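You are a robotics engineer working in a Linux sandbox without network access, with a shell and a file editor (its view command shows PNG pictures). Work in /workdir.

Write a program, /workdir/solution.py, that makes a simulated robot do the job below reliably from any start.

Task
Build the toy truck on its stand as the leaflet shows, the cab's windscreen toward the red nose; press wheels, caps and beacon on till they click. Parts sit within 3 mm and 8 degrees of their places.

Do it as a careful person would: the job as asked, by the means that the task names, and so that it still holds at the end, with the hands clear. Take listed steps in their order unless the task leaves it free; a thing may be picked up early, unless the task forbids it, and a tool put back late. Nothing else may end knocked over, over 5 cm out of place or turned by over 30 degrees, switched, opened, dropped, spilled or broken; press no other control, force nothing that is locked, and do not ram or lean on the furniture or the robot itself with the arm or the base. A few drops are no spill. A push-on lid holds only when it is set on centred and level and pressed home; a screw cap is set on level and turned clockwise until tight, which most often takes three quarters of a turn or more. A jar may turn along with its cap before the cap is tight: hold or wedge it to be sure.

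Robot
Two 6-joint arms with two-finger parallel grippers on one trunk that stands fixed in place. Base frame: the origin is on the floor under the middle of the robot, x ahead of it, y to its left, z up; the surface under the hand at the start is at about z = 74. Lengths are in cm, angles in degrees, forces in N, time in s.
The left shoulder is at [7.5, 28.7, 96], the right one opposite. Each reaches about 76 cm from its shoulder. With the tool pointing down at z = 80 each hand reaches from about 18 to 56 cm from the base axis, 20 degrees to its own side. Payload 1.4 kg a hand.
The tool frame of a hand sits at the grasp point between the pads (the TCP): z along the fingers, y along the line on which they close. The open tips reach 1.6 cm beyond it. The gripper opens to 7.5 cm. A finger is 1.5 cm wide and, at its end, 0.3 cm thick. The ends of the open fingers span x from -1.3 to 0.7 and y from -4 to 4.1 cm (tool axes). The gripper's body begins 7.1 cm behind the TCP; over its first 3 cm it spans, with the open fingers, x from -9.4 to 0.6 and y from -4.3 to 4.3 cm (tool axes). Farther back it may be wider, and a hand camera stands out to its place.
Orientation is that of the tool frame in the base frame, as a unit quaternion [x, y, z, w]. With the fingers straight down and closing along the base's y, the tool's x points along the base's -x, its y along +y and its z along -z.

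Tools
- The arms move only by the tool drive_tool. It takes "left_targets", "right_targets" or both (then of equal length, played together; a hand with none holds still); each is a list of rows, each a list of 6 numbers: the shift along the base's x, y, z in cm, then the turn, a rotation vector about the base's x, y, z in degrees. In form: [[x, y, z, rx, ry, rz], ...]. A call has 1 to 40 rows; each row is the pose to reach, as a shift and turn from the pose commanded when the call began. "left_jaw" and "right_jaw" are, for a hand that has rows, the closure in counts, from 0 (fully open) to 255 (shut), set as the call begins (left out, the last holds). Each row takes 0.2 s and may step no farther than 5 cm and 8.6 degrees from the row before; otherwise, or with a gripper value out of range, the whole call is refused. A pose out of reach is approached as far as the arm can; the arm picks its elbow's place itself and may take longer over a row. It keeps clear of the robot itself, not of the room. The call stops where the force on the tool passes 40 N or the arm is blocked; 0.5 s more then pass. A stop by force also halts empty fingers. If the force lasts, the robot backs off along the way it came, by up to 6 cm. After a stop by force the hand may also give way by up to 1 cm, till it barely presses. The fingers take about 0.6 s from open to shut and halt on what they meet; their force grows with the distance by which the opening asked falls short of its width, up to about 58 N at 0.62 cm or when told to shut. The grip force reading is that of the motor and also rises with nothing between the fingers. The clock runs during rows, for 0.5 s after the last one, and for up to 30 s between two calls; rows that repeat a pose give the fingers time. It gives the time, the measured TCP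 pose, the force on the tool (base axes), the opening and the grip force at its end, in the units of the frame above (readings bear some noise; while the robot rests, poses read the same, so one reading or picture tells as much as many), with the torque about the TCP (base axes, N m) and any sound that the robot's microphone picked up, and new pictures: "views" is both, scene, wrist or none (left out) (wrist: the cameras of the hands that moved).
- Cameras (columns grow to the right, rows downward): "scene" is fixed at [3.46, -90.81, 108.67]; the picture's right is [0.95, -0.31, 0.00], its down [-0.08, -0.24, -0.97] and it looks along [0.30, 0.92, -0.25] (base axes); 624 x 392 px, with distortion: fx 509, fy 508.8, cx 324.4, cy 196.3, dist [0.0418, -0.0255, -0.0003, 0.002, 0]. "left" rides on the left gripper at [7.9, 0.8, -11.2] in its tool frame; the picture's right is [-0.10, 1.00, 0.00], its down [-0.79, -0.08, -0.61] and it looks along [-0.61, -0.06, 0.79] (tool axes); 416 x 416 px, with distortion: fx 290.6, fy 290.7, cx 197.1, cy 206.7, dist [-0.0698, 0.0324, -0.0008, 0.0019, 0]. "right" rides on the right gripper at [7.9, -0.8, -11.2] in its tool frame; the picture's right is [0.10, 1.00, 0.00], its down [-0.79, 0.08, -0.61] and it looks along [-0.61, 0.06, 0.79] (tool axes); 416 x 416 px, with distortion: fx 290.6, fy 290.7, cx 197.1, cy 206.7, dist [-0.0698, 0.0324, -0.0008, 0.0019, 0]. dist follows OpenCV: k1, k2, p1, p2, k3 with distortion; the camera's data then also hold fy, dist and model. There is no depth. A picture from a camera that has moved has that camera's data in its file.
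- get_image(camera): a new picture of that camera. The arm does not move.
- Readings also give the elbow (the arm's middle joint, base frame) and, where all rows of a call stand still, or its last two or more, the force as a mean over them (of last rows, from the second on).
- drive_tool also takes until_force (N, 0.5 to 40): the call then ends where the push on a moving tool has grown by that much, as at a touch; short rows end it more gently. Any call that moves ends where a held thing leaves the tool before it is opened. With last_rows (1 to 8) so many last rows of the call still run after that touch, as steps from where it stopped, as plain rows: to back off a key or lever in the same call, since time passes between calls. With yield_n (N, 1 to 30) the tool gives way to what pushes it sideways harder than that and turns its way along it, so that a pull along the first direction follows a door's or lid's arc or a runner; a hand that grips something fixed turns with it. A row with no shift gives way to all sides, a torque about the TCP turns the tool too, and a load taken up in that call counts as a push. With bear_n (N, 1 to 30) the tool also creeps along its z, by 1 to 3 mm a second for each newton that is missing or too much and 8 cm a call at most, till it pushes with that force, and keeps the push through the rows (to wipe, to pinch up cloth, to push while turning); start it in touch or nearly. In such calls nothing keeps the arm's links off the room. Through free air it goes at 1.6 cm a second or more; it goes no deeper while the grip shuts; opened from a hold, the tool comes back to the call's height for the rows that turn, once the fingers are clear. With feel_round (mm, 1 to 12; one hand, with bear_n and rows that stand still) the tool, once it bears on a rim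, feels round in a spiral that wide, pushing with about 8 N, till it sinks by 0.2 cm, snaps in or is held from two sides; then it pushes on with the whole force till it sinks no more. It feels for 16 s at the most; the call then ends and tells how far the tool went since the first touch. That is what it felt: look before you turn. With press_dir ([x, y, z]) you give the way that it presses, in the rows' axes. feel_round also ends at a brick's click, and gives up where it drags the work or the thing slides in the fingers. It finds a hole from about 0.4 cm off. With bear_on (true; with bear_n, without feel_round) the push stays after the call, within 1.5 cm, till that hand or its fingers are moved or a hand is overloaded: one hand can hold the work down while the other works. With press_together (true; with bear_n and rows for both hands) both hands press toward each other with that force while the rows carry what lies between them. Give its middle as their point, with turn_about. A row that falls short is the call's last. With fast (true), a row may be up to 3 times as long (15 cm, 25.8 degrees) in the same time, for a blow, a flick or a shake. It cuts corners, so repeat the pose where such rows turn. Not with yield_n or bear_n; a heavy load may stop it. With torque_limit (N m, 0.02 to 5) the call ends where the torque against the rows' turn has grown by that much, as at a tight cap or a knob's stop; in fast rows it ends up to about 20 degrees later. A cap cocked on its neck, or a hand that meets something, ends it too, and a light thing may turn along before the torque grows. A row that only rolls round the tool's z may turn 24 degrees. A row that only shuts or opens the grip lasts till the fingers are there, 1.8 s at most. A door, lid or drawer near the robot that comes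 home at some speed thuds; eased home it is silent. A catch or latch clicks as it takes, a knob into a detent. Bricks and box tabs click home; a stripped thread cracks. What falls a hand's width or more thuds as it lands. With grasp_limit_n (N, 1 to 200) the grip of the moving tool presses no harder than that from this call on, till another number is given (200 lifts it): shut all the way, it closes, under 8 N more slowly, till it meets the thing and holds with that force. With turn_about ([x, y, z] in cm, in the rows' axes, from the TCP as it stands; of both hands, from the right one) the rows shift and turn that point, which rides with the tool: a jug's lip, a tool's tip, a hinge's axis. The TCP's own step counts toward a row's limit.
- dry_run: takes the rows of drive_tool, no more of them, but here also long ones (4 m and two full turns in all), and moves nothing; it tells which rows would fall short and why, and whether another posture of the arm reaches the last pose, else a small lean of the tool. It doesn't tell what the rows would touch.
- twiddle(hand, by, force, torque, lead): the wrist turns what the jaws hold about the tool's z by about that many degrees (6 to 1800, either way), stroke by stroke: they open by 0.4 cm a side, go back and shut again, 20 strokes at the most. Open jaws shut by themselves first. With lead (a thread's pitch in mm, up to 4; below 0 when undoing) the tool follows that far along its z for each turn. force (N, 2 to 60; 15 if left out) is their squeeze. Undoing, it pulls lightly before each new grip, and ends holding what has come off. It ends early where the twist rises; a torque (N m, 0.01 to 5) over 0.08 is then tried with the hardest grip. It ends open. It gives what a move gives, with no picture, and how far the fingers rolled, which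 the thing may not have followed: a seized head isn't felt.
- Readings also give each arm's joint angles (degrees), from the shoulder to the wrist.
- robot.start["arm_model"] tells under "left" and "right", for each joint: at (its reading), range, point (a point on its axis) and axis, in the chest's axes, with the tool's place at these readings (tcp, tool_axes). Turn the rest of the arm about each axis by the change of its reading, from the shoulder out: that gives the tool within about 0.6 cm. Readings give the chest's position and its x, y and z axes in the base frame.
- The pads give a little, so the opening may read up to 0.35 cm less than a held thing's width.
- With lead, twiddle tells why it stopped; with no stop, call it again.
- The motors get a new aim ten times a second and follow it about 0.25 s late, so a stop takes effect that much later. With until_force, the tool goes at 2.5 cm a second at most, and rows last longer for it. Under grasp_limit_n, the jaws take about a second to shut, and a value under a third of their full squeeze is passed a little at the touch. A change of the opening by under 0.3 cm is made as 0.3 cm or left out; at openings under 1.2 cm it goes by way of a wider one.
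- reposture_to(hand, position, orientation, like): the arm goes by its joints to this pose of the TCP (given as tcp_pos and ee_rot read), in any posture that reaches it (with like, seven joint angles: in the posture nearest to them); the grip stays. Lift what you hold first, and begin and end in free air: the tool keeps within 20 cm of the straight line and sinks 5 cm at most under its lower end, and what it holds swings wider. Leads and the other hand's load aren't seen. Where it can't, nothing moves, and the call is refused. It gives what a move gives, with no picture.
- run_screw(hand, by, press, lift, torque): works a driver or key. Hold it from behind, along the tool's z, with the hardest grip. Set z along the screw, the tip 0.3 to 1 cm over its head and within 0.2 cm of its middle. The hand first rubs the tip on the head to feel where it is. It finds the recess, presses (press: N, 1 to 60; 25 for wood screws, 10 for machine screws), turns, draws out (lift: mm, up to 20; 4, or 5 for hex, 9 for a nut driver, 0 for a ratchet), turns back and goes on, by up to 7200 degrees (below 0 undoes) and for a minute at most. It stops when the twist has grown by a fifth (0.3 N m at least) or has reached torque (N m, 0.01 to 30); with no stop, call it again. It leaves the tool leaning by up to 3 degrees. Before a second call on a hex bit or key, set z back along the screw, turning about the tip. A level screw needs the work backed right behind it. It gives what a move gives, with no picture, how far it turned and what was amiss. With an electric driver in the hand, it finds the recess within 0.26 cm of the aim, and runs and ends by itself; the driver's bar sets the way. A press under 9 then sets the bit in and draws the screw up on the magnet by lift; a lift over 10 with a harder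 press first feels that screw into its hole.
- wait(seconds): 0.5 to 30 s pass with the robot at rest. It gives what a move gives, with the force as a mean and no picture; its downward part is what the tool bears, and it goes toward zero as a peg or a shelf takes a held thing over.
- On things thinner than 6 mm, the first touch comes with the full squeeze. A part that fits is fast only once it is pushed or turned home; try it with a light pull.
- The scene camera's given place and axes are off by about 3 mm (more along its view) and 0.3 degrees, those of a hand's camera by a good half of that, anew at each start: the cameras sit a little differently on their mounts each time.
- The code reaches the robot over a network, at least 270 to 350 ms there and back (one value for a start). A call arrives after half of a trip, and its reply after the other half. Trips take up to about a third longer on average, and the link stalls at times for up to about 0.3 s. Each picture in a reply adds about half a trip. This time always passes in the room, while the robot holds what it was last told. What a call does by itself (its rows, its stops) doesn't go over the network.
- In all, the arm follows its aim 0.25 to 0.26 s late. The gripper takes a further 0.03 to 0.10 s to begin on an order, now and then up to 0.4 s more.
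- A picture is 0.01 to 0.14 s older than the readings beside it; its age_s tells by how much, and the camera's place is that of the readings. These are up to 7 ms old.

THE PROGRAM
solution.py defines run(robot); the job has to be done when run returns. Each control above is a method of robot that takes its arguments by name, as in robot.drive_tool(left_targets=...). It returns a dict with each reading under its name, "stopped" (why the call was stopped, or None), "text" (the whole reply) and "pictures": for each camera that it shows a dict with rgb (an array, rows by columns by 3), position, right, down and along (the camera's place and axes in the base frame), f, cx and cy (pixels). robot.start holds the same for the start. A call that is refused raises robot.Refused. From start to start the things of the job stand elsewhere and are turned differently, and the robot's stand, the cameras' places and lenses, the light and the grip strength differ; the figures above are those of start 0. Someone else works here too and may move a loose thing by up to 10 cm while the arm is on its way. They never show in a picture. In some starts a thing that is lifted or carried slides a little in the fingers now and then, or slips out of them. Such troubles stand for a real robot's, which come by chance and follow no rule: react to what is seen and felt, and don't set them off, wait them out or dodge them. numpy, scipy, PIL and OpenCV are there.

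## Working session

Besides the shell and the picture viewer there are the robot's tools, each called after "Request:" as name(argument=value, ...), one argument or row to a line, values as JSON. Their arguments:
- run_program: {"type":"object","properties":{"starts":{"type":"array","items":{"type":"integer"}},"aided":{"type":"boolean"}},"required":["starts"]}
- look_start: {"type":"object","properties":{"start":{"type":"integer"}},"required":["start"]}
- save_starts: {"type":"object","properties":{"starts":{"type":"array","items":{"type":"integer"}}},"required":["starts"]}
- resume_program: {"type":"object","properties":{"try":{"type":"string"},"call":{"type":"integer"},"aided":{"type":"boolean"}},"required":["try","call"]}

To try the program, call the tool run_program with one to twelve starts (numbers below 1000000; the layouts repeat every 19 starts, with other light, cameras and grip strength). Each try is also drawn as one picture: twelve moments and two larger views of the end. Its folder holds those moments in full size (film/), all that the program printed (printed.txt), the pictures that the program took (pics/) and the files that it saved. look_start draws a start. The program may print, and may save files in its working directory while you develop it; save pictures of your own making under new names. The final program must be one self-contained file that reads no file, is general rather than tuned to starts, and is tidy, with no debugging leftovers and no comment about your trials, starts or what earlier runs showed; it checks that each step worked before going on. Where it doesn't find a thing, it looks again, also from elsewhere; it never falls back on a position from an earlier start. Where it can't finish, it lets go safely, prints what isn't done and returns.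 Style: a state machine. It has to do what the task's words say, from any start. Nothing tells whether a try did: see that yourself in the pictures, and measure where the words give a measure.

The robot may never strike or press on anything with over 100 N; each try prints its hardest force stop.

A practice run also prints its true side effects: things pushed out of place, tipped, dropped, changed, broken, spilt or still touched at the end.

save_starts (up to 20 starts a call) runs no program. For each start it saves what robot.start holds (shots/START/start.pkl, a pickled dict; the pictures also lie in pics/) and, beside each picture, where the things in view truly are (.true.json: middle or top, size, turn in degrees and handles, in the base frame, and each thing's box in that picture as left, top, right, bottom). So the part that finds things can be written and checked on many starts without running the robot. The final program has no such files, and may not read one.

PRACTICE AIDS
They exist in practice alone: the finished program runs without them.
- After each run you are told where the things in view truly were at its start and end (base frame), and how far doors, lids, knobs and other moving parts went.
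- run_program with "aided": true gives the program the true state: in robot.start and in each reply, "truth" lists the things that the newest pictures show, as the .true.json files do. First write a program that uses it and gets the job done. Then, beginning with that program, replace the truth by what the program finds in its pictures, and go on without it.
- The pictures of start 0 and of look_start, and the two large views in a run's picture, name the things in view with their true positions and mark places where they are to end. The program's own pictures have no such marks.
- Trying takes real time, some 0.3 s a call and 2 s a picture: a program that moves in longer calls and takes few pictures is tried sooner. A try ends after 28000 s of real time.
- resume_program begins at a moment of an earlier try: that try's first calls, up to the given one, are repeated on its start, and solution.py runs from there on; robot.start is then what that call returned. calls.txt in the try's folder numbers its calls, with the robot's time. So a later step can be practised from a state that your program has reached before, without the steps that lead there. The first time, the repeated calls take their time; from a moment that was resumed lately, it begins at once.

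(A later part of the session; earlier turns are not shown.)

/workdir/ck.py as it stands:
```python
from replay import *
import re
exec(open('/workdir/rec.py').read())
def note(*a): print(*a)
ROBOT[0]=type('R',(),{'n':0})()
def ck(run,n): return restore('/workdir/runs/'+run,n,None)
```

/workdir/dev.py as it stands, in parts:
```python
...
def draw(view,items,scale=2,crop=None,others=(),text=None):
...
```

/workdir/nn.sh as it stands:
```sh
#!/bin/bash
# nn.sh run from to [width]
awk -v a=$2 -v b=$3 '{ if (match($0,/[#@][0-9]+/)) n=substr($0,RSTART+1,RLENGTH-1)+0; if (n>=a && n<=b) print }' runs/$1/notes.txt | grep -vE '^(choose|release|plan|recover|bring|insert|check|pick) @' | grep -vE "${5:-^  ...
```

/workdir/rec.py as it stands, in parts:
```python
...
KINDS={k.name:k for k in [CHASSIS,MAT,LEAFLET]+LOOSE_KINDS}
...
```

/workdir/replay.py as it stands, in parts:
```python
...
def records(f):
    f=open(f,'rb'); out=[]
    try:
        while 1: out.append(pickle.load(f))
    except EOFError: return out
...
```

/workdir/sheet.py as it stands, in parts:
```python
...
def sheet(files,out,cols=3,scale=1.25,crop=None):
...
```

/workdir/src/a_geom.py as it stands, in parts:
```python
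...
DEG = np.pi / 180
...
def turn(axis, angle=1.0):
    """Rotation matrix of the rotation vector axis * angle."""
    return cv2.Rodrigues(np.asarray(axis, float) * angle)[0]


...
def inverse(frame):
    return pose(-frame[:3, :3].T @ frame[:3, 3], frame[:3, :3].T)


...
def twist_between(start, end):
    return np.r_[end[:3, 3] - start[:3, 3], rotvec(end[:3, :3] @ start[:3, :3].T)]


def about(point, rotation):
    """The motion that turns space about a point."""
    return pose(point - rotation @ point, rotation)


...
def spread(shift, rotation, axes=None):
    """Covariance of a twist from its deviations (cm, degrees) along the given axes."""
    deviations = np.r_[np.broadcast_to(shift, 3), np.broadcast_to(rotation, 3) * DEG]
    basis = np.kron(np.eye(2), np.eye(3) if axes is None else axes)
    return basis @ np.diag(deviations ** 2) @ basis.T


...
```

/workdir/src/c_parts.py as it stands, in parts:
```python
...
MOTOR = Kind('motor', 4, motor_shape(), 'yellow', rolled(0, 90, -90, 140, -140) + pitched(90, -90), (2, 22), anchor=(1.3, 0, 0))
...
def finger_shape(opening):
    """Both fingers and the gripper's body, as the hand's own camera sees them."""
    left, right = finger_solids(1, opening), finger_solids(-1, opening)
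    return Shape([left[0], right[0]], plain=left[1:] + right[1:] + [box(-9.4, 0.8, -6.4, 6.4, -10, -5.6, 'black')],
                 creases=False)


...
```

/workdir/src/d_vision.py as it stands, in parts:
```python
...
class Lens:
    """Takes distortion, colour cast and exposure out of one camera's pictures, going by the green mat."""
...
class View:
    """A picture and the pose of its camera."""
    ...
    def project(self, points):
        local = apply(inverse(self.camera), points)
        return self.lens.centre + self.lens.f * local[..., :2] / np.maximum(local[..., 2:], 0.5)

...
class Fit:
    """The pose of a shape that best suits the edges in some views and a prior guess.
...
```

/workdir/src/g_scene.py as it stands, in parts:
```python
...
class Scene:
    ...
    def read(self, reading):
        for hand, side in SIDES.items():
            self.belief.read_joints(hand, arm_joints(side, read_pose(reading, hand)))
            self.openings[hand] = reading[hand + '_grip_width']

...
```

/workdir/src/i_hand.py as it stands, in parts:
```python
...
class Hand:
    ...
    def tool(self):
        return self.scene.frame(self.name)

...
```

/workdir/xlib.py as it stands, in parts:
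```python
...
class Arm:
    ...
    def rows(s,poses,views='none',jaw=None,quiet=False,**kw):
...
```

View /workdir/v/a.png

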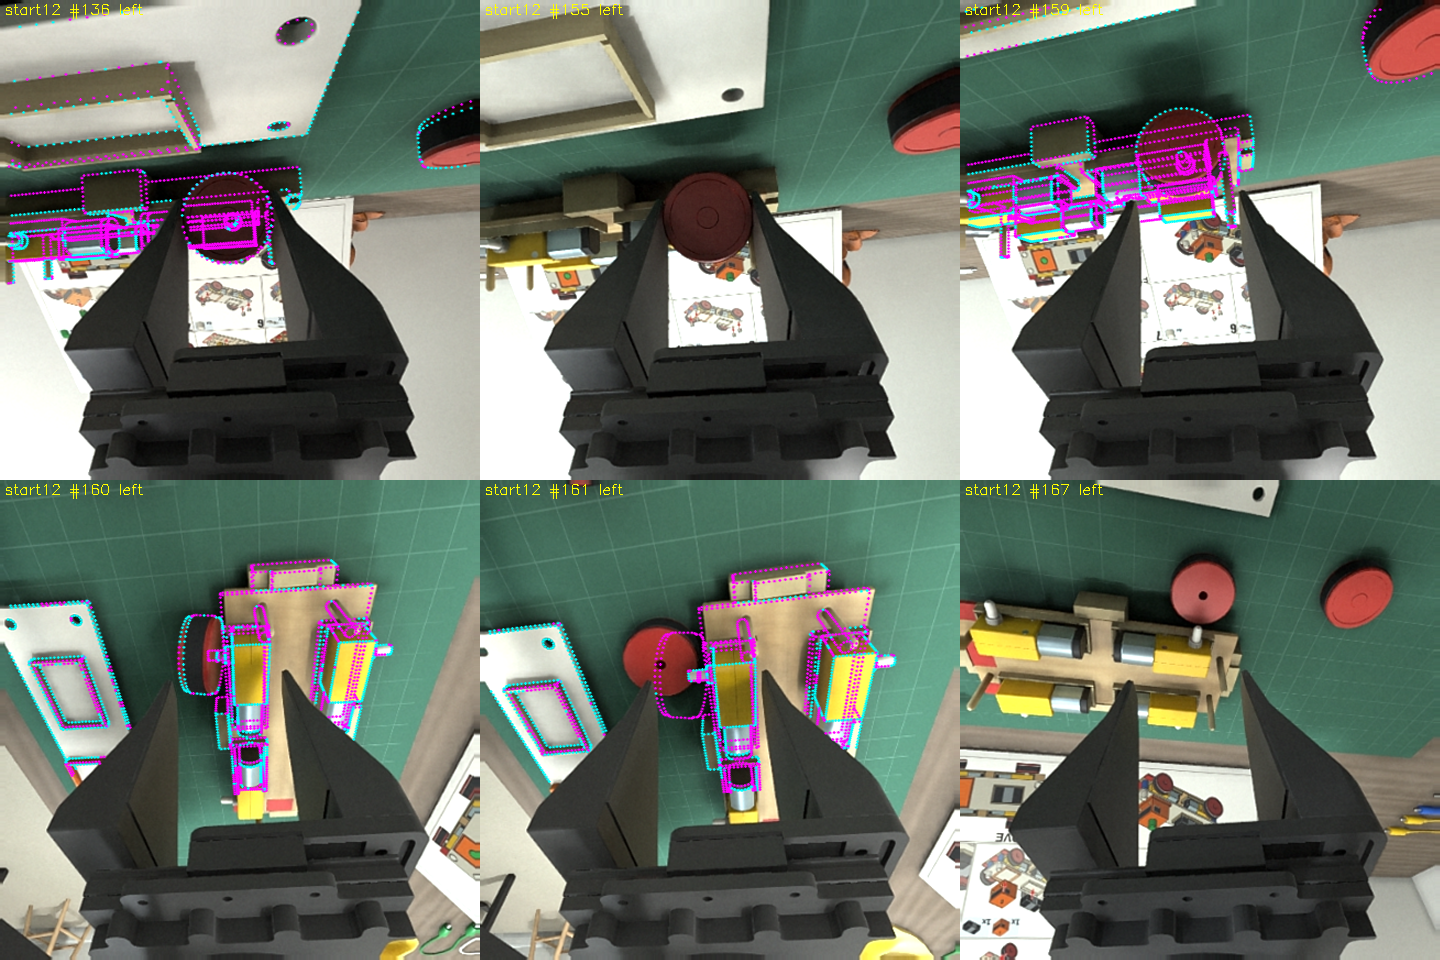

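```bash
cd /workdir; cat > tab.py <<'EOF'
import sys,re,glob
import numpy as np
def nums(s): return [float(x) for x in re.findall(r'-?\d+\.?\d*',s)]
kinds=sys.argv[1].split(',')
for d in sorted(sum([glob.glob('runs/'+p+'*') for p in sys.argv[2:]],[])):
    cur=None; rows=[]
    for l in open(d+'/notes.txt'):
        if l.startswith('  move'):
            w=l.split(); v=re.findall(r'\[(.*?)\]',l); cur=dict(k=w[1],h=w[2][0],w=w[4],z=nums(v[1]),z0=nums(v[0]),to=nums(v[3]),seat='seat' in l,p=[],ev=[],n=None,last=None); rows.append(cur)
        elif cur is None: continue
        elif l.startswith('pick') : cur['n']=int(nums(l)[0])
        elif l.startswith('  I mouth'): cur['p'].append([nums(re.findall(r'\[(.*?)\]',l)[0]),None])
        elif l.startswith('  I   adv') and cur['p'] and cur['p'][-1][1] is None: cur['p'][-1][1]=nums(re.findall(r'\[(.*?)\]',l)[0])
        elif 'SETBACK' in l: cur['ev'].append(' '.join(l.split()[1:3])+' '+' '.join(l.split()[-3:]))
        elif 'snap' in l: cur['ev'].append('snap')
        elif l.startswith('  I sits'): cur['ev'].append('sits%.2f/%s'%(nums(re.findall(r'\[(.*?)\]',l)[0])[2],re.sub(r'\s+',',',l.split('ang')[1].split('F')[0].strip()) if cur['k'] in('wheel','spacer','cap','beacon') else ''))
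    for r in rows:
        if (r['k'] in kinds or kinds==['all']) and (r['seat'] or r['ev']):
            f=lambda v:'%.2f,%.2f'%tuple(v[:2]); p=r['p']
            print(d[5:8]+'_'+d.split('start')[1],'@%s'%r['n'],r['k'][:3],r['h'],r['w'],'z%.1f,%.1f'%tuple(r['z'][:2]),'to%.0f,%.0f'%tuple(r['to'][:2]) if r['seat'] else 'rest','pecks',len(p),' '.join('%s>%s|%.2f'%(f(a),f(b),b[2]) for a,b in (p[:1]+p[1:][-1:]) if b),'; '.join(r['ev'][:4]))
EOF
python3 tab.py wheel,motor 015 | cut -c1-210
```

```text
015_12 @40 mot l 1.86 z0.0,-0.2 to46,2 pecks 1 -0.08,0.03>0.05,0.05|0.05 sits-0.01/
015_12 @53 mot l 6.3 z0.8,0.0 to46,-7 pecks 3 0.02,-0.03>0.18,0.35|0.38 -0.02,0.14>0.04,0.21|-0.08 sits-0.02/
015_12 @87 mot l 1.86 z0.0,-0.6 to51,-7 pecks 1 -0.03,0.07>0.02,0.03|0.06 sits0.00/
015_12 @110 mot l 1.86 z0.0,-0.4 to51,2 pecks 1 -0.03,0.05>-0.01,0.03|0.01 sits-0.03/
015_12 @125 whe l 4.2 z0.8,-0.0 to43,4 pecks 4 -0.09,-0.06>0.04,0.53|0.43 -0.02,-0.26>0.05,0.05|0.03 sits0.20/6.9; @165 squeeze: did not click; @169 check: in its place
015_12 @170 whe l 4.2 z0.8,0.0 to43,4 pecks 1 -0.29,-0.58>-0.08,-0.28|0.12 @188 check: in its place
015_12 @190 whe l 4.2 z0.9,0.0 to43,-9 pecks 2 -0.06,-0.05>0.23,-0.40|0.39 0.06,-0.00>-0.02,-0.08|-0.24 sits0.17/0.5; snap; sits0.07/0.2
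015_12 @220 whe l 4.2 z0.8,0.0 to43,4 pecks 12 0.30,0.29>0.29,0.67|0.43 0.01,0.88>0.27,1.35|1.10 @310 insert: not go in
015_12 @327 whe r 4.2 z0.4,0.0 to43,4 pecks 1 0.05,0.02>0.04,0.11|-0.02 @343 check: in its place
015_12 @357 whe r 4.2 z0.2,0.0 to53,-9 pecks 1 -0.03,-0.01>-0.02,-0.03|-0.06 sits0.23/0.8; snap; sits0.04/0.5
015_12 @380 whe l 4.2 z0.1,0.0 to43,4 pecks 0  
015_12 @382 whe l 4.2 z0.1,0.0 to43,4 pecks 0  @384 study: be seen clearly
015_12 @393 whe l 4.2 z0.3,0.0 to44,4 pecks 11 0.09,0.02>0.52,0.56|1.36 0.21,-0.04>31.55,2.60|-4.54 @474 insert: reach that far; @481 study: be seen clearly
015_12 @584 whe l 4.2 z0.0,-0.0 to44,4 pecks 0  
015_12 @625 whe l 4.2 z0.0,-0.0 to44,4 pecks 0  @627 study: be seen clearly; @656 study: be seen clearly
015_12 @681 whe l 4.2 z0.2,-0.0 to44,4 pecks 0  @683 study: be seen clearly
015_12 @705 whe l 4.2 z0.0,-0.2 to44,4 pecks 0  @707 study: be seen clearly
015_18 @42 mot r 6.3 z0.6,-0.0 to42,-14 pecks 1 0.05,-0.06>0.03,0.09|-0.10 sits-0.09/
015_18 @56 mot l 6.3 z0.8,-0.0 to42,-5 pecks 12 0.06,-0.16>0.29,0.52|0.63 -0.07,0.09>-0.16,0.49|0.38 @145 insert: not go in
015_18 @151 mot l 6.3 z0.8,-0.0 to42,-5 pecks 3 0.01,0.06>0.15,0.33|0.36 -0.01,0.14>-0.00,0.08|0.05 sits-0.02/
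015_18 @185 mot r 1.86 z0.0,0.1 to48,-5 pecks 1 0.00,0.00>0.02,0.13|0.06 sits0.01/; @275 search: on its way
015_3 @30 mot l 6.3 z0.8,-0.0 to35,-2 pecks 1 0.02,0.01>0.08,0.17|-0.04 sits-0.03/
015_3 @43 mot l 6.3 z0.8,-0.0 to35,6 pecks 2 -0.11,0.05>0.08,0.41|0.22 0.02,-0.04>0.06,0.29|0.23 sits-0.06/
015_3 @73 mot l 1.86 z-0.0,-0.1 to40,-2 pecks 0  @78 pick: of the fingers
015_3 @92 mot l 1.86 z-0.0,-0.1 to40,6 pecks 1 -0.06,-0.12>0.06,0.03|-0.12 sits-0.02/
015_3 @122 mot l 1.86 z-0.0,-0.1 to40,-2 pecks 1 -0.18,0.04>-0.16,0.04|0.18 sits-0.01/
015_3 @148 whe l 4.2 z-0.1,-0.0 to42,8 pecks 1 -0.05,-0.01>-0.11,-0.05|-0.06 sits0.20/0.4; snap; sits0.04/0.4
015_3 @181 whe l 4.2 z0.3,-0.7 rest pecks 0  @186 pick: missed the wheel
015_3 @188 whe l 4.2 z0.2,0.0 to42,-4 pecks 1 0.04,-0.03>0.11,-0.08|-0.02 sits0.19/0.8; snap; sits0.03/0.9; @210 study: be seen clearly
015_3 @223 whe l 4.2 z0.3,0.0 to32,-4 pecks 3 0.07,0.03>0.08,-0.02|0.60 -0.35,-0.79>-0.19,-0.11|0.03 sits0.19/5.9; @257 squeeze: did not click; @261 check: in its place
015_3 @275 whe l 4.2 z0.3,-0.0 to32,9 pecks 2 0.03,0.05>0.13,0.18|0.59 0.04,0.02>-0.12,0.08|-0.20 sits0.27/1.5; snap; sits0.03/0.3
015_3 @303 whe l 4.2 z0.3,0.0 to32,-4 pecks 1 0.01,-0.01>0.07,-0.10|-0.24 sits0.29/1.7; @321 squeeze: did not click; @325 check: in its place
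015_3 @327 whe r 4.2 z0.3,0.0 to32,-4 pecks 1 0.02,-0.06>0.11,0.01|-0.01 sits0.23/4.4; @347 squeeze: did not click; sits0.29/3.8; @355 squeeze: did not click
015_5 @40 mot l 1.86 z0.0,-0.3 to53,6 pecks 0  
015_5 @42 mot l 1.86 z0.0,-0.3 to53,6 pecks 0  
015_5 @44 mot l 1.86 z0.0,-0.3 to53,6 pecks 1 0.03,0.06>-0.16,-0.00|-0.01 sits-0.00/
015_5 @56 mot l 6.3 z0.8,0.0 to53,-3 pecks 1 -0.03,0.03>-0.02,0.13|-0.07 sits-0.02/
015_5 @80 mot l 1.86 z0.0,-0.6 to58,6 pecks 1 0.01,0.05>-0.04,0.04|-0.11 sits-0.05/
015_5 @103 mot l 1.86 z0.0,-0.8 to58,-3 pecks 1 -0.00,0.01>0.05,-0.03|-0.11 sits0.02/
015_5 @115 whe l 4.2 z0.8,0.0 to50,-5 pecks 2 -0.01,-0.04>0.08,-0.55|0.42 0.03,0.03>-0.07,0.01|-0.31 sits0.16/1.1; snap; sits0.01/0.6
015_5 @139 whe l 4.2 z0.6,0.0 to50,8 pecks 1 -0.00,-0.03>0.10,0.06|-0.08 sits0.14/2.0; snap; sits0.03/0.3
015_5 @158 whe l 4.2 z0.0,-0.6 rest pecks 0  @170 study: be seen clearly
015_5 @182 whe l 4.2 z0.4,-0.2 to60,8 pecks 0  @189 insert: reach that far
015_5 @195 whe l 4.2 z0.4,0.0 to60,8 pecks 1 -0.03,0.00>-0.01,0.07|-0.11 sits0.17/0.9; snap; sits-0.02/0.5
015_5 @228 whe r 4.2 z0.4,0.2 to60,-5 pecks 1 -0.03,-0.09>0.02,-0.17|-0.07 sits0.24/2.0; snap; sits0.08/1.0
015_7 @40 mot l 1.86 z-0.0,0.0 to40,6 pecks 1 -0.01,-0.02>-0.08,-0.03|-0.11 sits-0.05/
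015_7 @65 mot l 6.3 z0.7,0.0 to34,-2 pecks 1 -0.13,0.33>0.09,0.21|0.24 sits-0.04/
015_7 @91 mot r 6.3 z0.6,0.0 to35,6 pecks 1 -0.02,0.02>-0.05,-0.05|-0.15 sits-0.09/
015_7 @136 mot l 1.86 z0.0,-0.2 to40,-2 pecks 12 0.00,0.06>-0.05,-0.01|0.52 -0.10,0.13>-0.04,-0.11|0.59 @201 insert: not go in
015_7 @207 mot l 1.86 z-0.0,-0.2 to40,-2 pecks 12 -0.01,0.00>0.00,-0.13|0.50 -0.12,0.05>-0.15,-0.02|0.58 @266 insert: not go in
015_7 @272 mot l 1.86 z-0.0,-0.1 to40,-2 pecks 12 -0.04,-0.05>0.11,-0.11|0.54 -0.07,0.18>-0.01,0.28|0.65 @340 insert: not go in
015_7 @346 mot l 1.86 z-0.0,-0.2 to40,-2 pecks 1 -0.06,0.00>-0.11,-0.02|0.11 sits0.03/
015_7 @358 whe l 4.2 z-0.2,-0.6 rest pecks 0  @369 study: be seen clearly
015_7 @381 whe l 4.2 z-0.1,-0.0 to42,8 pecks 1 -0.10,-0.03>-0.03,-0.05|-0.09 sits0.21/0.5; snap; sits0.03/0.1
015_7 @417 whe l 4.2 z-0.2,-0.6 rest pecks 0  @428 study: be seen clearly
015_7 @430 whe l 4.2 z0.2,0.0 to42,-4 pecks 1 0.03,-0.01>0.02,-0.08|-0.05 sits0.14/1.0; snap; sits0.09/1.0
015_7 @453 whe l 4.2 z-0.2,-0.6 rest pecks 0  @463 study: be seen clearly
015_7 @466 whe l 4.2 z-0.2,-0.6 rest pecks 0  @476 study: be seen clearly
015_7 @489 whe r 4.2 z0.3,-0.0 to32,-4 pecks 1 -0.06,0.00>0.14,-0.08|-0.15 sits0.19/2.8; snap; sits0.02/0.7; @586 search: on its way
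015_8 @30 mot l 6.3 z0.8,-0.0 to45,1 pecks 1 -0.03,0.08>0.04,0.21|0.27 @47 check: in its place
015_8 @49 mot l 6.3 z0.9,-0.0 to45,-7 pecks 6 -0.01,-0.02>0.21,0.21|0.75 -0.16,-0.01>-0.16,0.10|0.29 sits0.08/
015_8 @98 mot l 1.86 z-0.0,-0.2 to45,1 pecks 0  @107 insert: was held up
015_8 @113 mot l 1.86 z-0.0,-0.2 to45,1 pecks 0  @123 insert: was held up
015_8 @129 mot l 1.86 z-0.0,-0.2 to45,1 pecks 0  @139 insert: was held up
015_8 @145 mot l 1.86 z-0.0,-0.3 to45,1 pecks 0  @155 insert: was held up
015_8 @161 mot l 1.86 z-0.0,-0.4 to45,1 pecks 0  @171 insert: was held up
015_8 @179 mot l 1.86 z-0.0,-0.3 to45,1 pecks 1 -0.38,-0.06>-28.10,-6.52|-2.19 @190 insert: reach that far
015_8 @196 mot l 1.86 z-0.0,-0.3 to45,1 pecks 0  @206 insert: was held up
015_8 @217 mot l 1.86 z-0.0,-0.3 to45,1 pecks 0  @226 insert: was held up
015_8 @232 mot l 1.86 z-0.0,-0.4 to45,1 pecks 0  @241 insert: was held up
015_8 @260 mot l 6.3 z0.7,-0.0 to45,1 pecks 12 0.94,1.62>1.09,2.20|2.16 -0.06,0.08>0.24,0.77|0.73 @329 insert: not go in
015_8 @335 mot l 6.3 z0.9,-0.0 to45,1 pecks 12 -0.01,-0.04>0.10,0.48|0.72 0.10,-0.02>0.25,1.00|0.83 @412 insert: not go in
015_8 @418 mot l 6.3 z0.8,-0.0 to45,1 pecks 12 0.02,-0.01>0.18,0.48|0.69 -0.10,0.05>0.19,0.66|0.66 @472 insert: not go in
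015_8 @478 mot l 6.3 z0.9,-0.0 to45,1 pecks 12 0.03,0.04>0.22,0.62|0.86 -0.12,0.06>0.19,0.78|0.85 @543 insert: not go in
015_8 @549 mot l 6.3 z0.9,-0.0 to45,1 pecks 12 -0.02,0.03>0.30,0.49|0.71 -0.07,0.14>0.16,0.59|0.74 @614 insert: not go in
015_8 @620 mot l 6.3 z0.8,-0.0 to45,1 pecks 12 -0.04,-0.02>0.12,0.62|0.69 -0.02,0.07>0.19,0.74|0.69 @677 insert: not go in
```

```bash
cd /workdir; export OMP_NUM_THREADS=1; ./nn.sh 015_start7 112 160 | head -24; ./nn.sh 015_start7 340 357;  python3 show.py 015_start7 3 2 110,100,330,320 +139 141 +144 144 +354 354
```

```text
study @114 motor left
 move motor left w 2.2 cost 5.0 z [0.03 0.02 -1.] [-0. 0. -1.] from [25.4 39.5 74.8] to [30.7 20.2 76.1] rest
 I jaws #119 2.11 
put_down @120 motor left
study @124 motor left
 move motor left w 6.3 cost 3.1 z [0.03 -0.63 -0.78] [0. -0.57 -0.82] from [30.3 20. 76.] to [30.7 20.2 76.5] rest
 I jaws #129 6.2 
put_down @130 motor left
study @135 motor left
 move motor left w 1.86 cost 0.4 z [0.13 0.06 -0.99] [0. -0.17 -0.98] from [30.7 20.4 76.1] to [39.9 -2. 78.2] seat
 I jaws #140 1.83 
 relocate motor False
 relocate motor True
 relocate motor True
 I mouth motor #147 off [0. 0.06 0.8] ang [-0.1 0. 0.] F [2. 1. 6.] w 1.83 
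 I adv #148 off [-0.05 -0.01 0.52] ang [0.1 -0.3 -0.1] F [2. 2. 18.] w 1.80 
 I adv #149 off [-0.02 0.02 0.94] ang [0.1 -0.3 -0.3] F [-2. -3. -1.] w 1.80 
 I mouth motor #152 off [0.04 0.02 0.89] ang [0.2 0. 0.2] F [0. -0. 1.] w 1.80 
 I adv #153 off [-0.04 -0.03 0.52] ang [0.1 -0.2 0.1] F [1. 1. 14.] w 1.80 
 I adv #154 off [-0.15 -0.02 0.85] ang [0. -0.1 0.2] F [1. 0. -2.] w 1.80 
 I mouth motor #156 off [0.03 0.06 0.92] ang [0. 0.1 -0.] F [1. 0. 1.] w 1.80 
 I adv #157 off [-0.06 0.05 0.55] ang [-0.4 0.1 -0.1] F [-2. -3. 13.] w 1.80 
 I adv #158 off [-0.05 0.09 0.81] ang [-0.4 -0.2 -0.1] F [-1. -1. -1.] w 1.80 
 I mouth motor #160 off [-0.02 -0.04 0.95] ang [-0.1 0.1 -0.1] F [1. 0. 1.] w 1.80 
 I adv #340 off [-0.05 0.25 1.09] ang [0. -0.6 -0.] F [-1. -3. -0.] w 1.80 
 SETBACK @340 insert: the motor does not go in
put_down @341 motor left
 I adv #343 off [-22.86 -8.74 -1.63] ang [0.1 6. 88.6] F [-1. -6. 23.] w 1.80 
study @345 motor left
 move motor left w 1.86 cost 1.4 z [0.13 0.06 -0.99] [-0. -0.17 -0.98] from [31.7 20.9 76.3] to [39.8 -2. 78.2] seat
 I jaws #350 1.83 
 relocate motor False
 relocate motor False
 relocate motor False
 I mouth motor #354 off [-0.06 0. 0.75] ang [0. 0.3 0.1] F [1. -0. 1.] w 1.83 
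 I adv #355 off [-0.11 -0.02 0.11] ang [-0.2 0.3 -0.] F [-3. -3. 4.] w 1.83 
 I in #355 off [-0.11 -0.02 0.11] ang [-0.2 0.3 -0.] F [-3. -3. 4.] w 1.83 
 I sits motor #357 off [0.01 0.07 0.03] ang [4.1 2.1 0.4] F [0. -0. -2.] w 2.42 
study @357 wheel left
```

View /workdir/v/a.png

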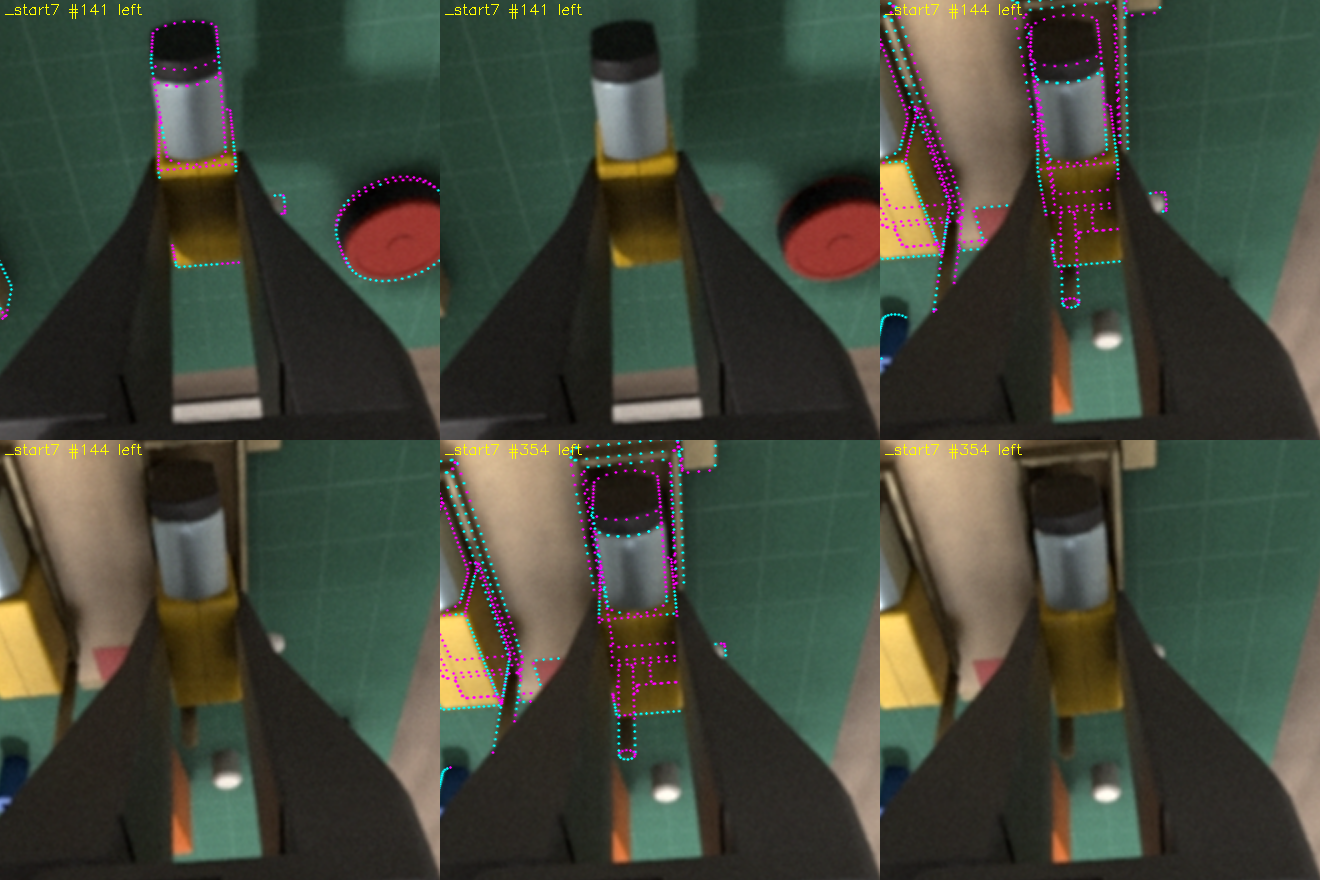

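```bash
cd /workdir; export OMP_NUM_THREADS=1; cat src/d_vision.py | sed -n 1,235p
```

```text
# ---------------------------------------------------------------- vision

MAT_TINT = np.array([-0.42, -0.17, np.log(110)])
MARGIN = 10


def chroma(rgb):
    """Log ratios of red and blue to green."""
    logs = np.log(rgb + 4)
    return logs[..., 0] - logs[..., 1], logs[..., 2] - logs[..., 1]


def colour_shares(rgb):
    """For balanced colours, how far each pixel belongs to each of COLOURS (0 to 1)."""
    a, b = chroma(rgb)
    light = rgb.mean(axis=-1)
    lit = ramp(rgb.max(axis=-1), 22, 40)
    neutral = ramp(np.hypot(a - 0.01, b), 0.2, 0.1)
    shares = {
        'any': np.ones_like(a),
        'mat': ramp(a, -0.12, -0.26) * ramp(b, -0.42, -0.32) * ramp(b, 0.12, 0.0),
        'wood': ramp(a, -0.16, -0.02) * ramp(a, 0.42, 0.3) * ramp(b, -0.14, -0.22) * ramp(b, -0.7, -0.55) * lit,
        'red': ramp(a, 0.3, 0.5) * ramp(b + 0.15 * a, -0.36, -0.2) * lit,
        'orange': ramp(a, 0.24, 0.38) * ramp(b + 0.15 * a, -0.2, -0.36) * lit,
        'yellow': ramp(b, -0.45, -0.65) * ramp(a, -0.2, -0.05) * ramp(a, 0.42, 0.3) * lit,
        'blue': ramp(b, 0.1, 0.28) * ramp(a, -0.03, -0.16),
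        'green': ramp(b, -0.27, -0.4) * ramp(a, -0.25, -0.42) * lit,
        'white': neutral * ramp(light, 45, 80),
        'bright': neutral * ramp(light, 90, 115),
        'grey': ramp(np.hypot(a + 0.05, b), 0.26, 0.14) * ramp(light, 25, 45),
        'black': ramp(np.hypot(a, b), 0.34, 0.18) * ramp(light, 100, 75),
    }
    return np.stack([shares[name] for name in COLOURS], axis=-1).astype(np.float32)


class Lens:
    """Takes distortion, colour cast and exposure out of one camera's pictures, going by the green mat."""

    def __init__(self, picture):
        height, width = picture['rgb'].shape[:2]
        self.f = picture['f']
        self.centre = np.array([picture['cx'], picture['cy']]) + MARGIN
        given = np.array([[self.f, 0, picture['cx']], [0, picture.get('fy', self.f), picture['cy']], [0, 0, 1]])
        ideal = np.array([[self.f, 0, self.centre[0]], [0, self.f, self.centre[1]], [0, 0, 1]])
        self.size = (width + 2 * MARGIN, height + 2 * MARGIN)
        self.maps = cv2.initUndistortRectifyMap(given, np.array(picture.get('dist', np.zeros(5)), float), None,
                                                ideal, self.size, cv2.CV_32FC1)
        self.inside = ((self.maps[0] > 3) & (self.maps[0] < width - 4)
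                       & (self.maps[1] > 3) & (self.maps[1] < height - 4))
        self.casts = []

    def develop(self, picture):
        rgb = cv2.remap(picture['rgb'].astype(np.float32), *self.maps, cv2.INTER_CUBIC,
                        borderMode=cv2.BORDER_REPLICATE).clip(0, 255)
        coarse = cv2.resize(rgb, None, fx=0.25, fy=0.25, interpolation=cv2.INTER_AREA)
        a, b = chroma(coarse)
        on_mat = (a < -0.22) & (coarse[..., 1] > 50) & (np.abs(b + 0.17) < 0.22)
        if on_mat.mean() > 0.04:
            self.casts.append([np.median(a[on_mat]), np.median(b[on_mat]), np.log(np.percentile(coarse[on_mat, 1], 80))])
        red, blue, light = np.median(self.casts[-15:], axis=0) - MAT_TINT if self.casts else np.zeros(3)
        return rgb * np.exp(-light - np.array([red, 0, blue])).astype(np.float32)


class View:
    """A picture and the pose of its camera."""

    def __init__(self, lens, picture, camera):
        self.lens, self.camera = lens, camera
        self.rgb = lens.develop(picture)
        self.smooth = cv2.GaussianBlur(self.rgb, (0, 0), 0.6)
        self.shares = colour_shares(self.smooth)

    def share(self, colour):
        return self.shares[..., COLOURS.index(colour)]

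    def project(self, points):
        local = apply(inverse(self.camera), points)
        return self.lens.centre + self.lens.f * local[..., :2] / np.maximum(local[..., 2:], 0.5)

    def rays(self, pixels):
        flat = (np.asarray(pixels, float) - self.lens.centre) / self.lens.f
        return unit(np.concatenate([flat, np.ones_like(flat[..., :1])], axis=-1)) @ self.camera[:3, :3].T

    def on_level(self, pixels, height):
        rays, eye = self.rays(pixels), self.camera[:3, 3]
        return eye + rays * (height - eye[2]) / np.minimum(rays[..., 2:], -1e-3)

    def sees(self, points, others=()):
        """Which points lie in the picture with nothing known in front of them."""
        pixels = np.round(self.project(points)).astype(int)
        seen = ((pixels >= 0) & (pixels < self.lens.size)).all(axis=1)
        seen &= (points - self.camera[:3, 3]) @ self.camera[:3, 2] > 1
        seen[seen] = self.lens.inside[pixels[seen, 1], pixels[seen, 0]]
        eye = self.camera[:3, 3]
        rays = unit(points - eye)
        for shape, frame in others:
            to_middle = apply(frame, shape.middle) - eye
            near = seen & (to_middle @ to_middle - (rays @ to_middle) ** 2 < (shape.radius + 0.2) ** 2)
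            if near.any():
                back = inverse(frame)
                seen[near] = ~shape.hides(apply(back, eye), apply(back, points[near]), grow=0.05, short=0.2)
        return seen


def sample(image, pixels):
    return cv2.remap(image, pixels[..., 0].astype(np.float32), pixels[..., 1].astype(np.float32),
                     cv2.INTER_LINEAR, borderMode=cv2.BORDER_REPLICATE)


class Edges:
    """The edge points of a shape that a view should show, and what it shows across each of them."""

    STEP = 0.5

    def __init__(self, view, shape, frame, reach, others=()):
        self.view = view
        eye = apply(inverse(frame), view.camera[:3, 3])
        sight = eye - shape.points
        left, right = (sight * shape.left).sum(axis=1) > 0, (sight * shape.right).sum(axis=1) > 0
        index = np.flatnonzero((left != right) | (left & shape.sharp))
        index = index[view.sees(apply(frame, shape.points[index]), others)]
        if len(index):
            index = index[~shape.hides(eye, shape.points[index], grow=-0.01)]
        self.points, self.weights = shape.points[index], shape.weights[index]
        if not len(index):
            return
        self.pixels = view.project(apply(frame, self.points))
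        along = view.project(apply(frame, self.points + 0.01 * shape.tangents[index])) - self.pixels
        along = unit(along)
        rightward = np.c_[-along[:, 1], along[:, 0]]
        left, right = left[index], right[index]
        self.normals = np.where(left[:, None], rightward, -rightward)
        inner = np.where(left, shape.colours[index, 0], shape.colours[index, 1])
        outer = np.where(left & right, shape.colours[index, 1], -1)
        beside = view.rays(self.pixels + 1.5 * self.normals) @ frame[:3, :3]
        before_own = outer < 0
        before_own[before_own] = shape.hides(eye, eye + 200 * beside[before_own])
        outer[before_own] = 0
        self.telling = np.where((outer < 0) & (inner > 0) | shape.telling[index], 1.0, 0.1) * self.weights
        self.telling[inner == COLOURS.index('black')] *= 0.35
        self.along, self.inner, self.outer = along, inner, outer
        if reach:
            self.scan(reach)

    def best_shifts(self, radius, count=1):
        """The shifts (px) of all points together at which the colours beside them suit best."""
        chosen = np.flatnonzero((self.inner > 0) & (self.telling > 0.5 * self.weights))
        chosen = chosen[::max(1, len(chosen) // 250)]
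        if not len(chosen):
            return np.zeros((1, 2))
        steps = np.arange(-int(radius / 2), int(radius / 2) + 1) * 2
        shifts = np.stack(np.meshgrid(steps, steps), axis=-1).reshape(-1, 2)
        shares = []
        for side in (-2.5, 2.5):
            pixels = np.round(self.pixels[chosen] + side * self.normals[chosen]).astype(int) + shifts[:, None]
            pixels = pixels.clip(0, np.array(self.view.lens.size) - 1)
            shares.append(self.view.shares[pixels[..., 1], pixels[..., 0], self.inner[chosen]])
        scores = (shares[0] * (1 - shares[1])) @ self.weights[chosen] * (1 - 0.1 * (shifts ** 2).sum(axis=1) / radius ** 2)
        best = []
        for _ in range(count):
            best.append(shifts[scores.argmax()])
            scores[np.linalg.norm(shifts - best[-1], axis=1) < 7] = -1
        return np.array(best)

    def scan(self, reach):
        """Finds the colour steps across each point and rates how well they suit its faces."""
        along, inner, outer = self.along, self.inner, self.outer
        pad = 5
        steps = np.arange(-int(reach / self.STEP) - pad, int(reach / self.STEP) + pad + 1) * self.STEP
        line = self.pixels[:, None] + steps[None, :, None] * self.normals[:, None]
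        rgb = sum(sample(self.view.rgb, line + k * along[:, None]) for k in (-1, 0, 1)) / 3
        change = rgb[:, 4:] + rgb[:, 3:-1] - rgb[:, 1:-3] - rgb[:, :-4]
        level = cv2.blur(rgb.mean(axis=2), (13, 1))[:, 2:-2] + 25
        grey = change.mean(axis=2)
        strength = np.sqrt(0.5 * grey ** 2 + 1.5 * ((change - grey[..., None]) ** 2).sum(axis=2))
        before, here, after = (strength[:, pad - 2 + k:strength.shape[1] - pad + 2 + k] for k in (-1, 0, 1))
        bend = np.minimum(before - 2 * here + after, -1e-6)
        self.offsets = steps[pad:-pad] + self.STEP * np.clip(0.5 * (before - after) / bend, -0.5, 0.5)
        contrast = here / level[:, pad - 2:level.shape[1] - pad + 2]
        column, row = np.moveaxis(np.round(line).astype(int).clip(0, np.array(self.view.lens.size) - 1), -1, 0)
        own, other = (self.view.shares[row, column, colour[:, None]] for colour in (inner, np.maximum(outer, 0)))
        middle = rgb.shape[1] // 2
        self.telling = self.telling * (0.15 + 0.85 * ramp(rgb[:, middle - 5:middle + 6].max(axis=(1, 2)), 35, 75))
        count = here.shape[1]
        within = np.maximum(own[:, :count], own[:, 2:count + 2])
        beyond = np.where((outer < 0)[:, None], 1 - 0.85 * np.minimum(own[:, -count:], own[:, -count - 2:-2]),
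                          np.maximum(other[:, -count:], other[:, -count - 2:-2]))
        beyond = np.where(((inner == 0) & (outer < 0))[:, None], 1, beyond)
        self.ratings = ((here >= before) & (here > after)) * ramp(contrast, 0.05, 0.3) * within * beyond

    def match(self, frame, width):
        """Per point: how far the best step lies from it (px), its rating, and the gain of a twist."""
        world = apply(frame, self.points)
        moved = ((self.view.project(world) - self.pixels) * self.normals).sum(axis=1)
        gaps = self.offsets - moved[:, None]
        ratings = self.ratings / (1 + (gaps / width) ** 2) ** 2
        best = np.arange(len(gaps)), ratings.argmax(axis=1)
        local = apply(inverse(self.view.camera), world)
        depth = local[:, 2:]
        slope = np.c_[self.normals, -(self.normals * local[:, :2]).sum(axis=1, keepdims=True) / depth]
        slope = (self.view.lens.f * slope / depth) @ self.view.camera[:3, :3].T
        return gaps[best], ratings[best], np.c_[slope, np.cross(world - frame[:3, 3], slope)]


class Fit:
    """The pose of a shape that best suits the edges in some views and a prior guess.

    quality is the share of the expected edge that was found, and support its amount.
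    """

    NOISE = 1.0

    def __init__(self, shape, guess, covariance, views, others=(), widths=(6, 3, 1.5, 0.8), start=None):
        self.frame = guess if start is None else start
        prior = np.linalg.inv(covariance)
        self.information = np.zeros((6, 6))
        self.quality = self.support = self.expected = 0.0
        for width in widths:
            scans = [Edges(view, shape, self.frame, 2 * width + 1.5, others) for view in views]
            self.scans = [scan for scan in scans if len(scan.points)]
            if not self.scans:
                break
            for _ in range(4):
                gaps, ratings, gains = (np.concatenate(part) for part in
                                        zip(*(scan.match(self.frame, width) for scan in self.scans)))
                shares = np.concatenate([scan.weights for scan in self.scans])
                weights = shares * ratings / (self.NOISE ** 2 + 0.25 * width ** 2)
                self.information = gains.T @ (gains * weights[:, None])
                pull = gains.T @ (weights * gaps) + prior @ twist_between(self.frame, guess)
                self.frame = twisted(self.frame, np.linalg.solve(self.information + prior, pull))
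            telling = np.concatenate([scan.telling for scan in self.scans])
            self.support, self.expected = (telling * ratings).sum(), telling.sum()
            self.quality = self.support / self.expected
        self.covariance = np.linalg.inv(self.information + prior)
```

```bash
cd /workdir; export OMP_NUM_THREADS=1; cat >> ck.py <<'EOF'
_LOGS={}
def getview(run,n,hand=None):
    d='runs/'+run
    if d not in _LOGS: _LOGS[d]=records(d+'/log.pkl'),records(d+'/seen.pkl'),int(open(d+'/first.txt').read()) if os.path.exists(d+'/first.txt') else 0
    log,seen,first=_LOGS[d]
    while not log[n-first][2]['pictures']: n+=1
    pics=log[n-first][2]['pictures']; h=hand or list(pics)[0]; p=dict(pics[h]); p['rgb']=cv2.imdecode(p['rgb'],1)
    s=[s for s in seen if s[0]==n and s[1]==h][-1]; L=Lens(p); L.casts=list(s[3]); v=View(L,p,s[2]); v.hand=h; v.n=n
    v.tool=s[4]; v.opening=s[5]; v.things=[(KINDS[k],f) for k,f,_ in s[6]]; v.reading=log[n-first][2]
    return v
def held(v,kind): return min((t for t in v.things if t[0] is kind),key=lambda t:np.linalg.norm(t[1][:3,3]-v.tool[:3,3]))
def blk(v,t): return [(k.shape,f) for k,f in v.things if f is not t[1]]+[(finger_shape(round(v.opening,1)),v.tool)]
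EOF
cat > t24.py <<'EOF'
from ck import *
ims=[]
for n in (141,144,147,152,351,354):
    v=getview('015_start7',n); t=held(v,MOTOR); F=t[1]; ot=blk(v,t); res=[]
    for pitch in np.arange(-30,31,5):
        G=about(F[:3,3],turn(v.tool[:3,1],pitch*DEG))@F
        f=Fit(MOTOR.shape,G,spread([.4,.02,.4],[1,2,1],v.tool[:3,:3]),[v],ot,(6,3,1.5,.9)); res.append((f.support,pitch,f))
    print(n,'grip',(inverse(v.tool)@F)[:3,3],' '.join('%d:%.0f'%(p,s) for s,p,f in res))
    s,p,f=max(res,key=lambda r:r[0]); print('   best',np.kron(np.eye(2),v.tool[:3,:3].T)@twist_between(F,f.frame)/[1,1,1,DEG,DEG,DEG],f.quality)
    c=v.project(F[:3,3]); ims.append(draw(v,[(MOTOR.shape,f.frame)],3,(c[0]-55,c[1]-85,c[0]+55,c[1]+70),ot[-1:],'%d'%n))
sheet(ims,'v/a.png',3,1)
EOF
python3 t24.py
```

```text
141 grip [0.49 0.   1.69] -30:25 -25:25 -20:25 -15:22 -10:25 -5:30 0:33 5:33 10:32 15:33 20:17 25:13 30:10
   best [ 0.21 -0.   -0.25  0.28  0.9   0.14] 0.39353809867097567
144 grip [0.76 0.02 1.36] -30:27 -25:24 -20:23 -15:19 -10:26 -5:34 0:34 5:31 10:31 15:34 20:17 25:14 30:10
   best [-0.05 -0.    0.09  0.13 -0.67 -0.48] 0.417661151364138
147 grip [0.75 0.02 1.12] -30:22 -25:20 -20:18 -15:31 -10:34 -5:35 0:35 5:35 10:31 15:28 20:12 25:12 30:8
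   best [ 0.29  0.01 -0.19 -0.13 -2.55 -0.26] 0.4441711258280342
152 grip [0.77 0.03 1.08] -30:22 -25:19 -20:19 -15:34 -10:35 -5:35 0:35 5:37 10:34 15:30 20:12 25:12 30:9
   best [ 0.35  0.02 -0.29 -0.11 -1.82 -0.42] 0.47712776076495583
351 grip [0.4  0.   1.53] -30:15 -25:19 -20:19 -15:18 -10:21 -5:28 0:29 5:29 10:27 15:20 20:16 25:12 30:8
   best [ 0.13  0.01 -0.31  0.6   1.31  0.48] 0.38719431499096
354 grip [0.35 0.01 1.49] -30:14 -25:14 -20:13 -15:10 -10:24 -5:27 0:23 5:23 10:23 15:16 20:14 25:10 30:7
   best [-0.07 -0.01  0.1  -0.13 -0.88 -0.42] 0.35924898898065116
```

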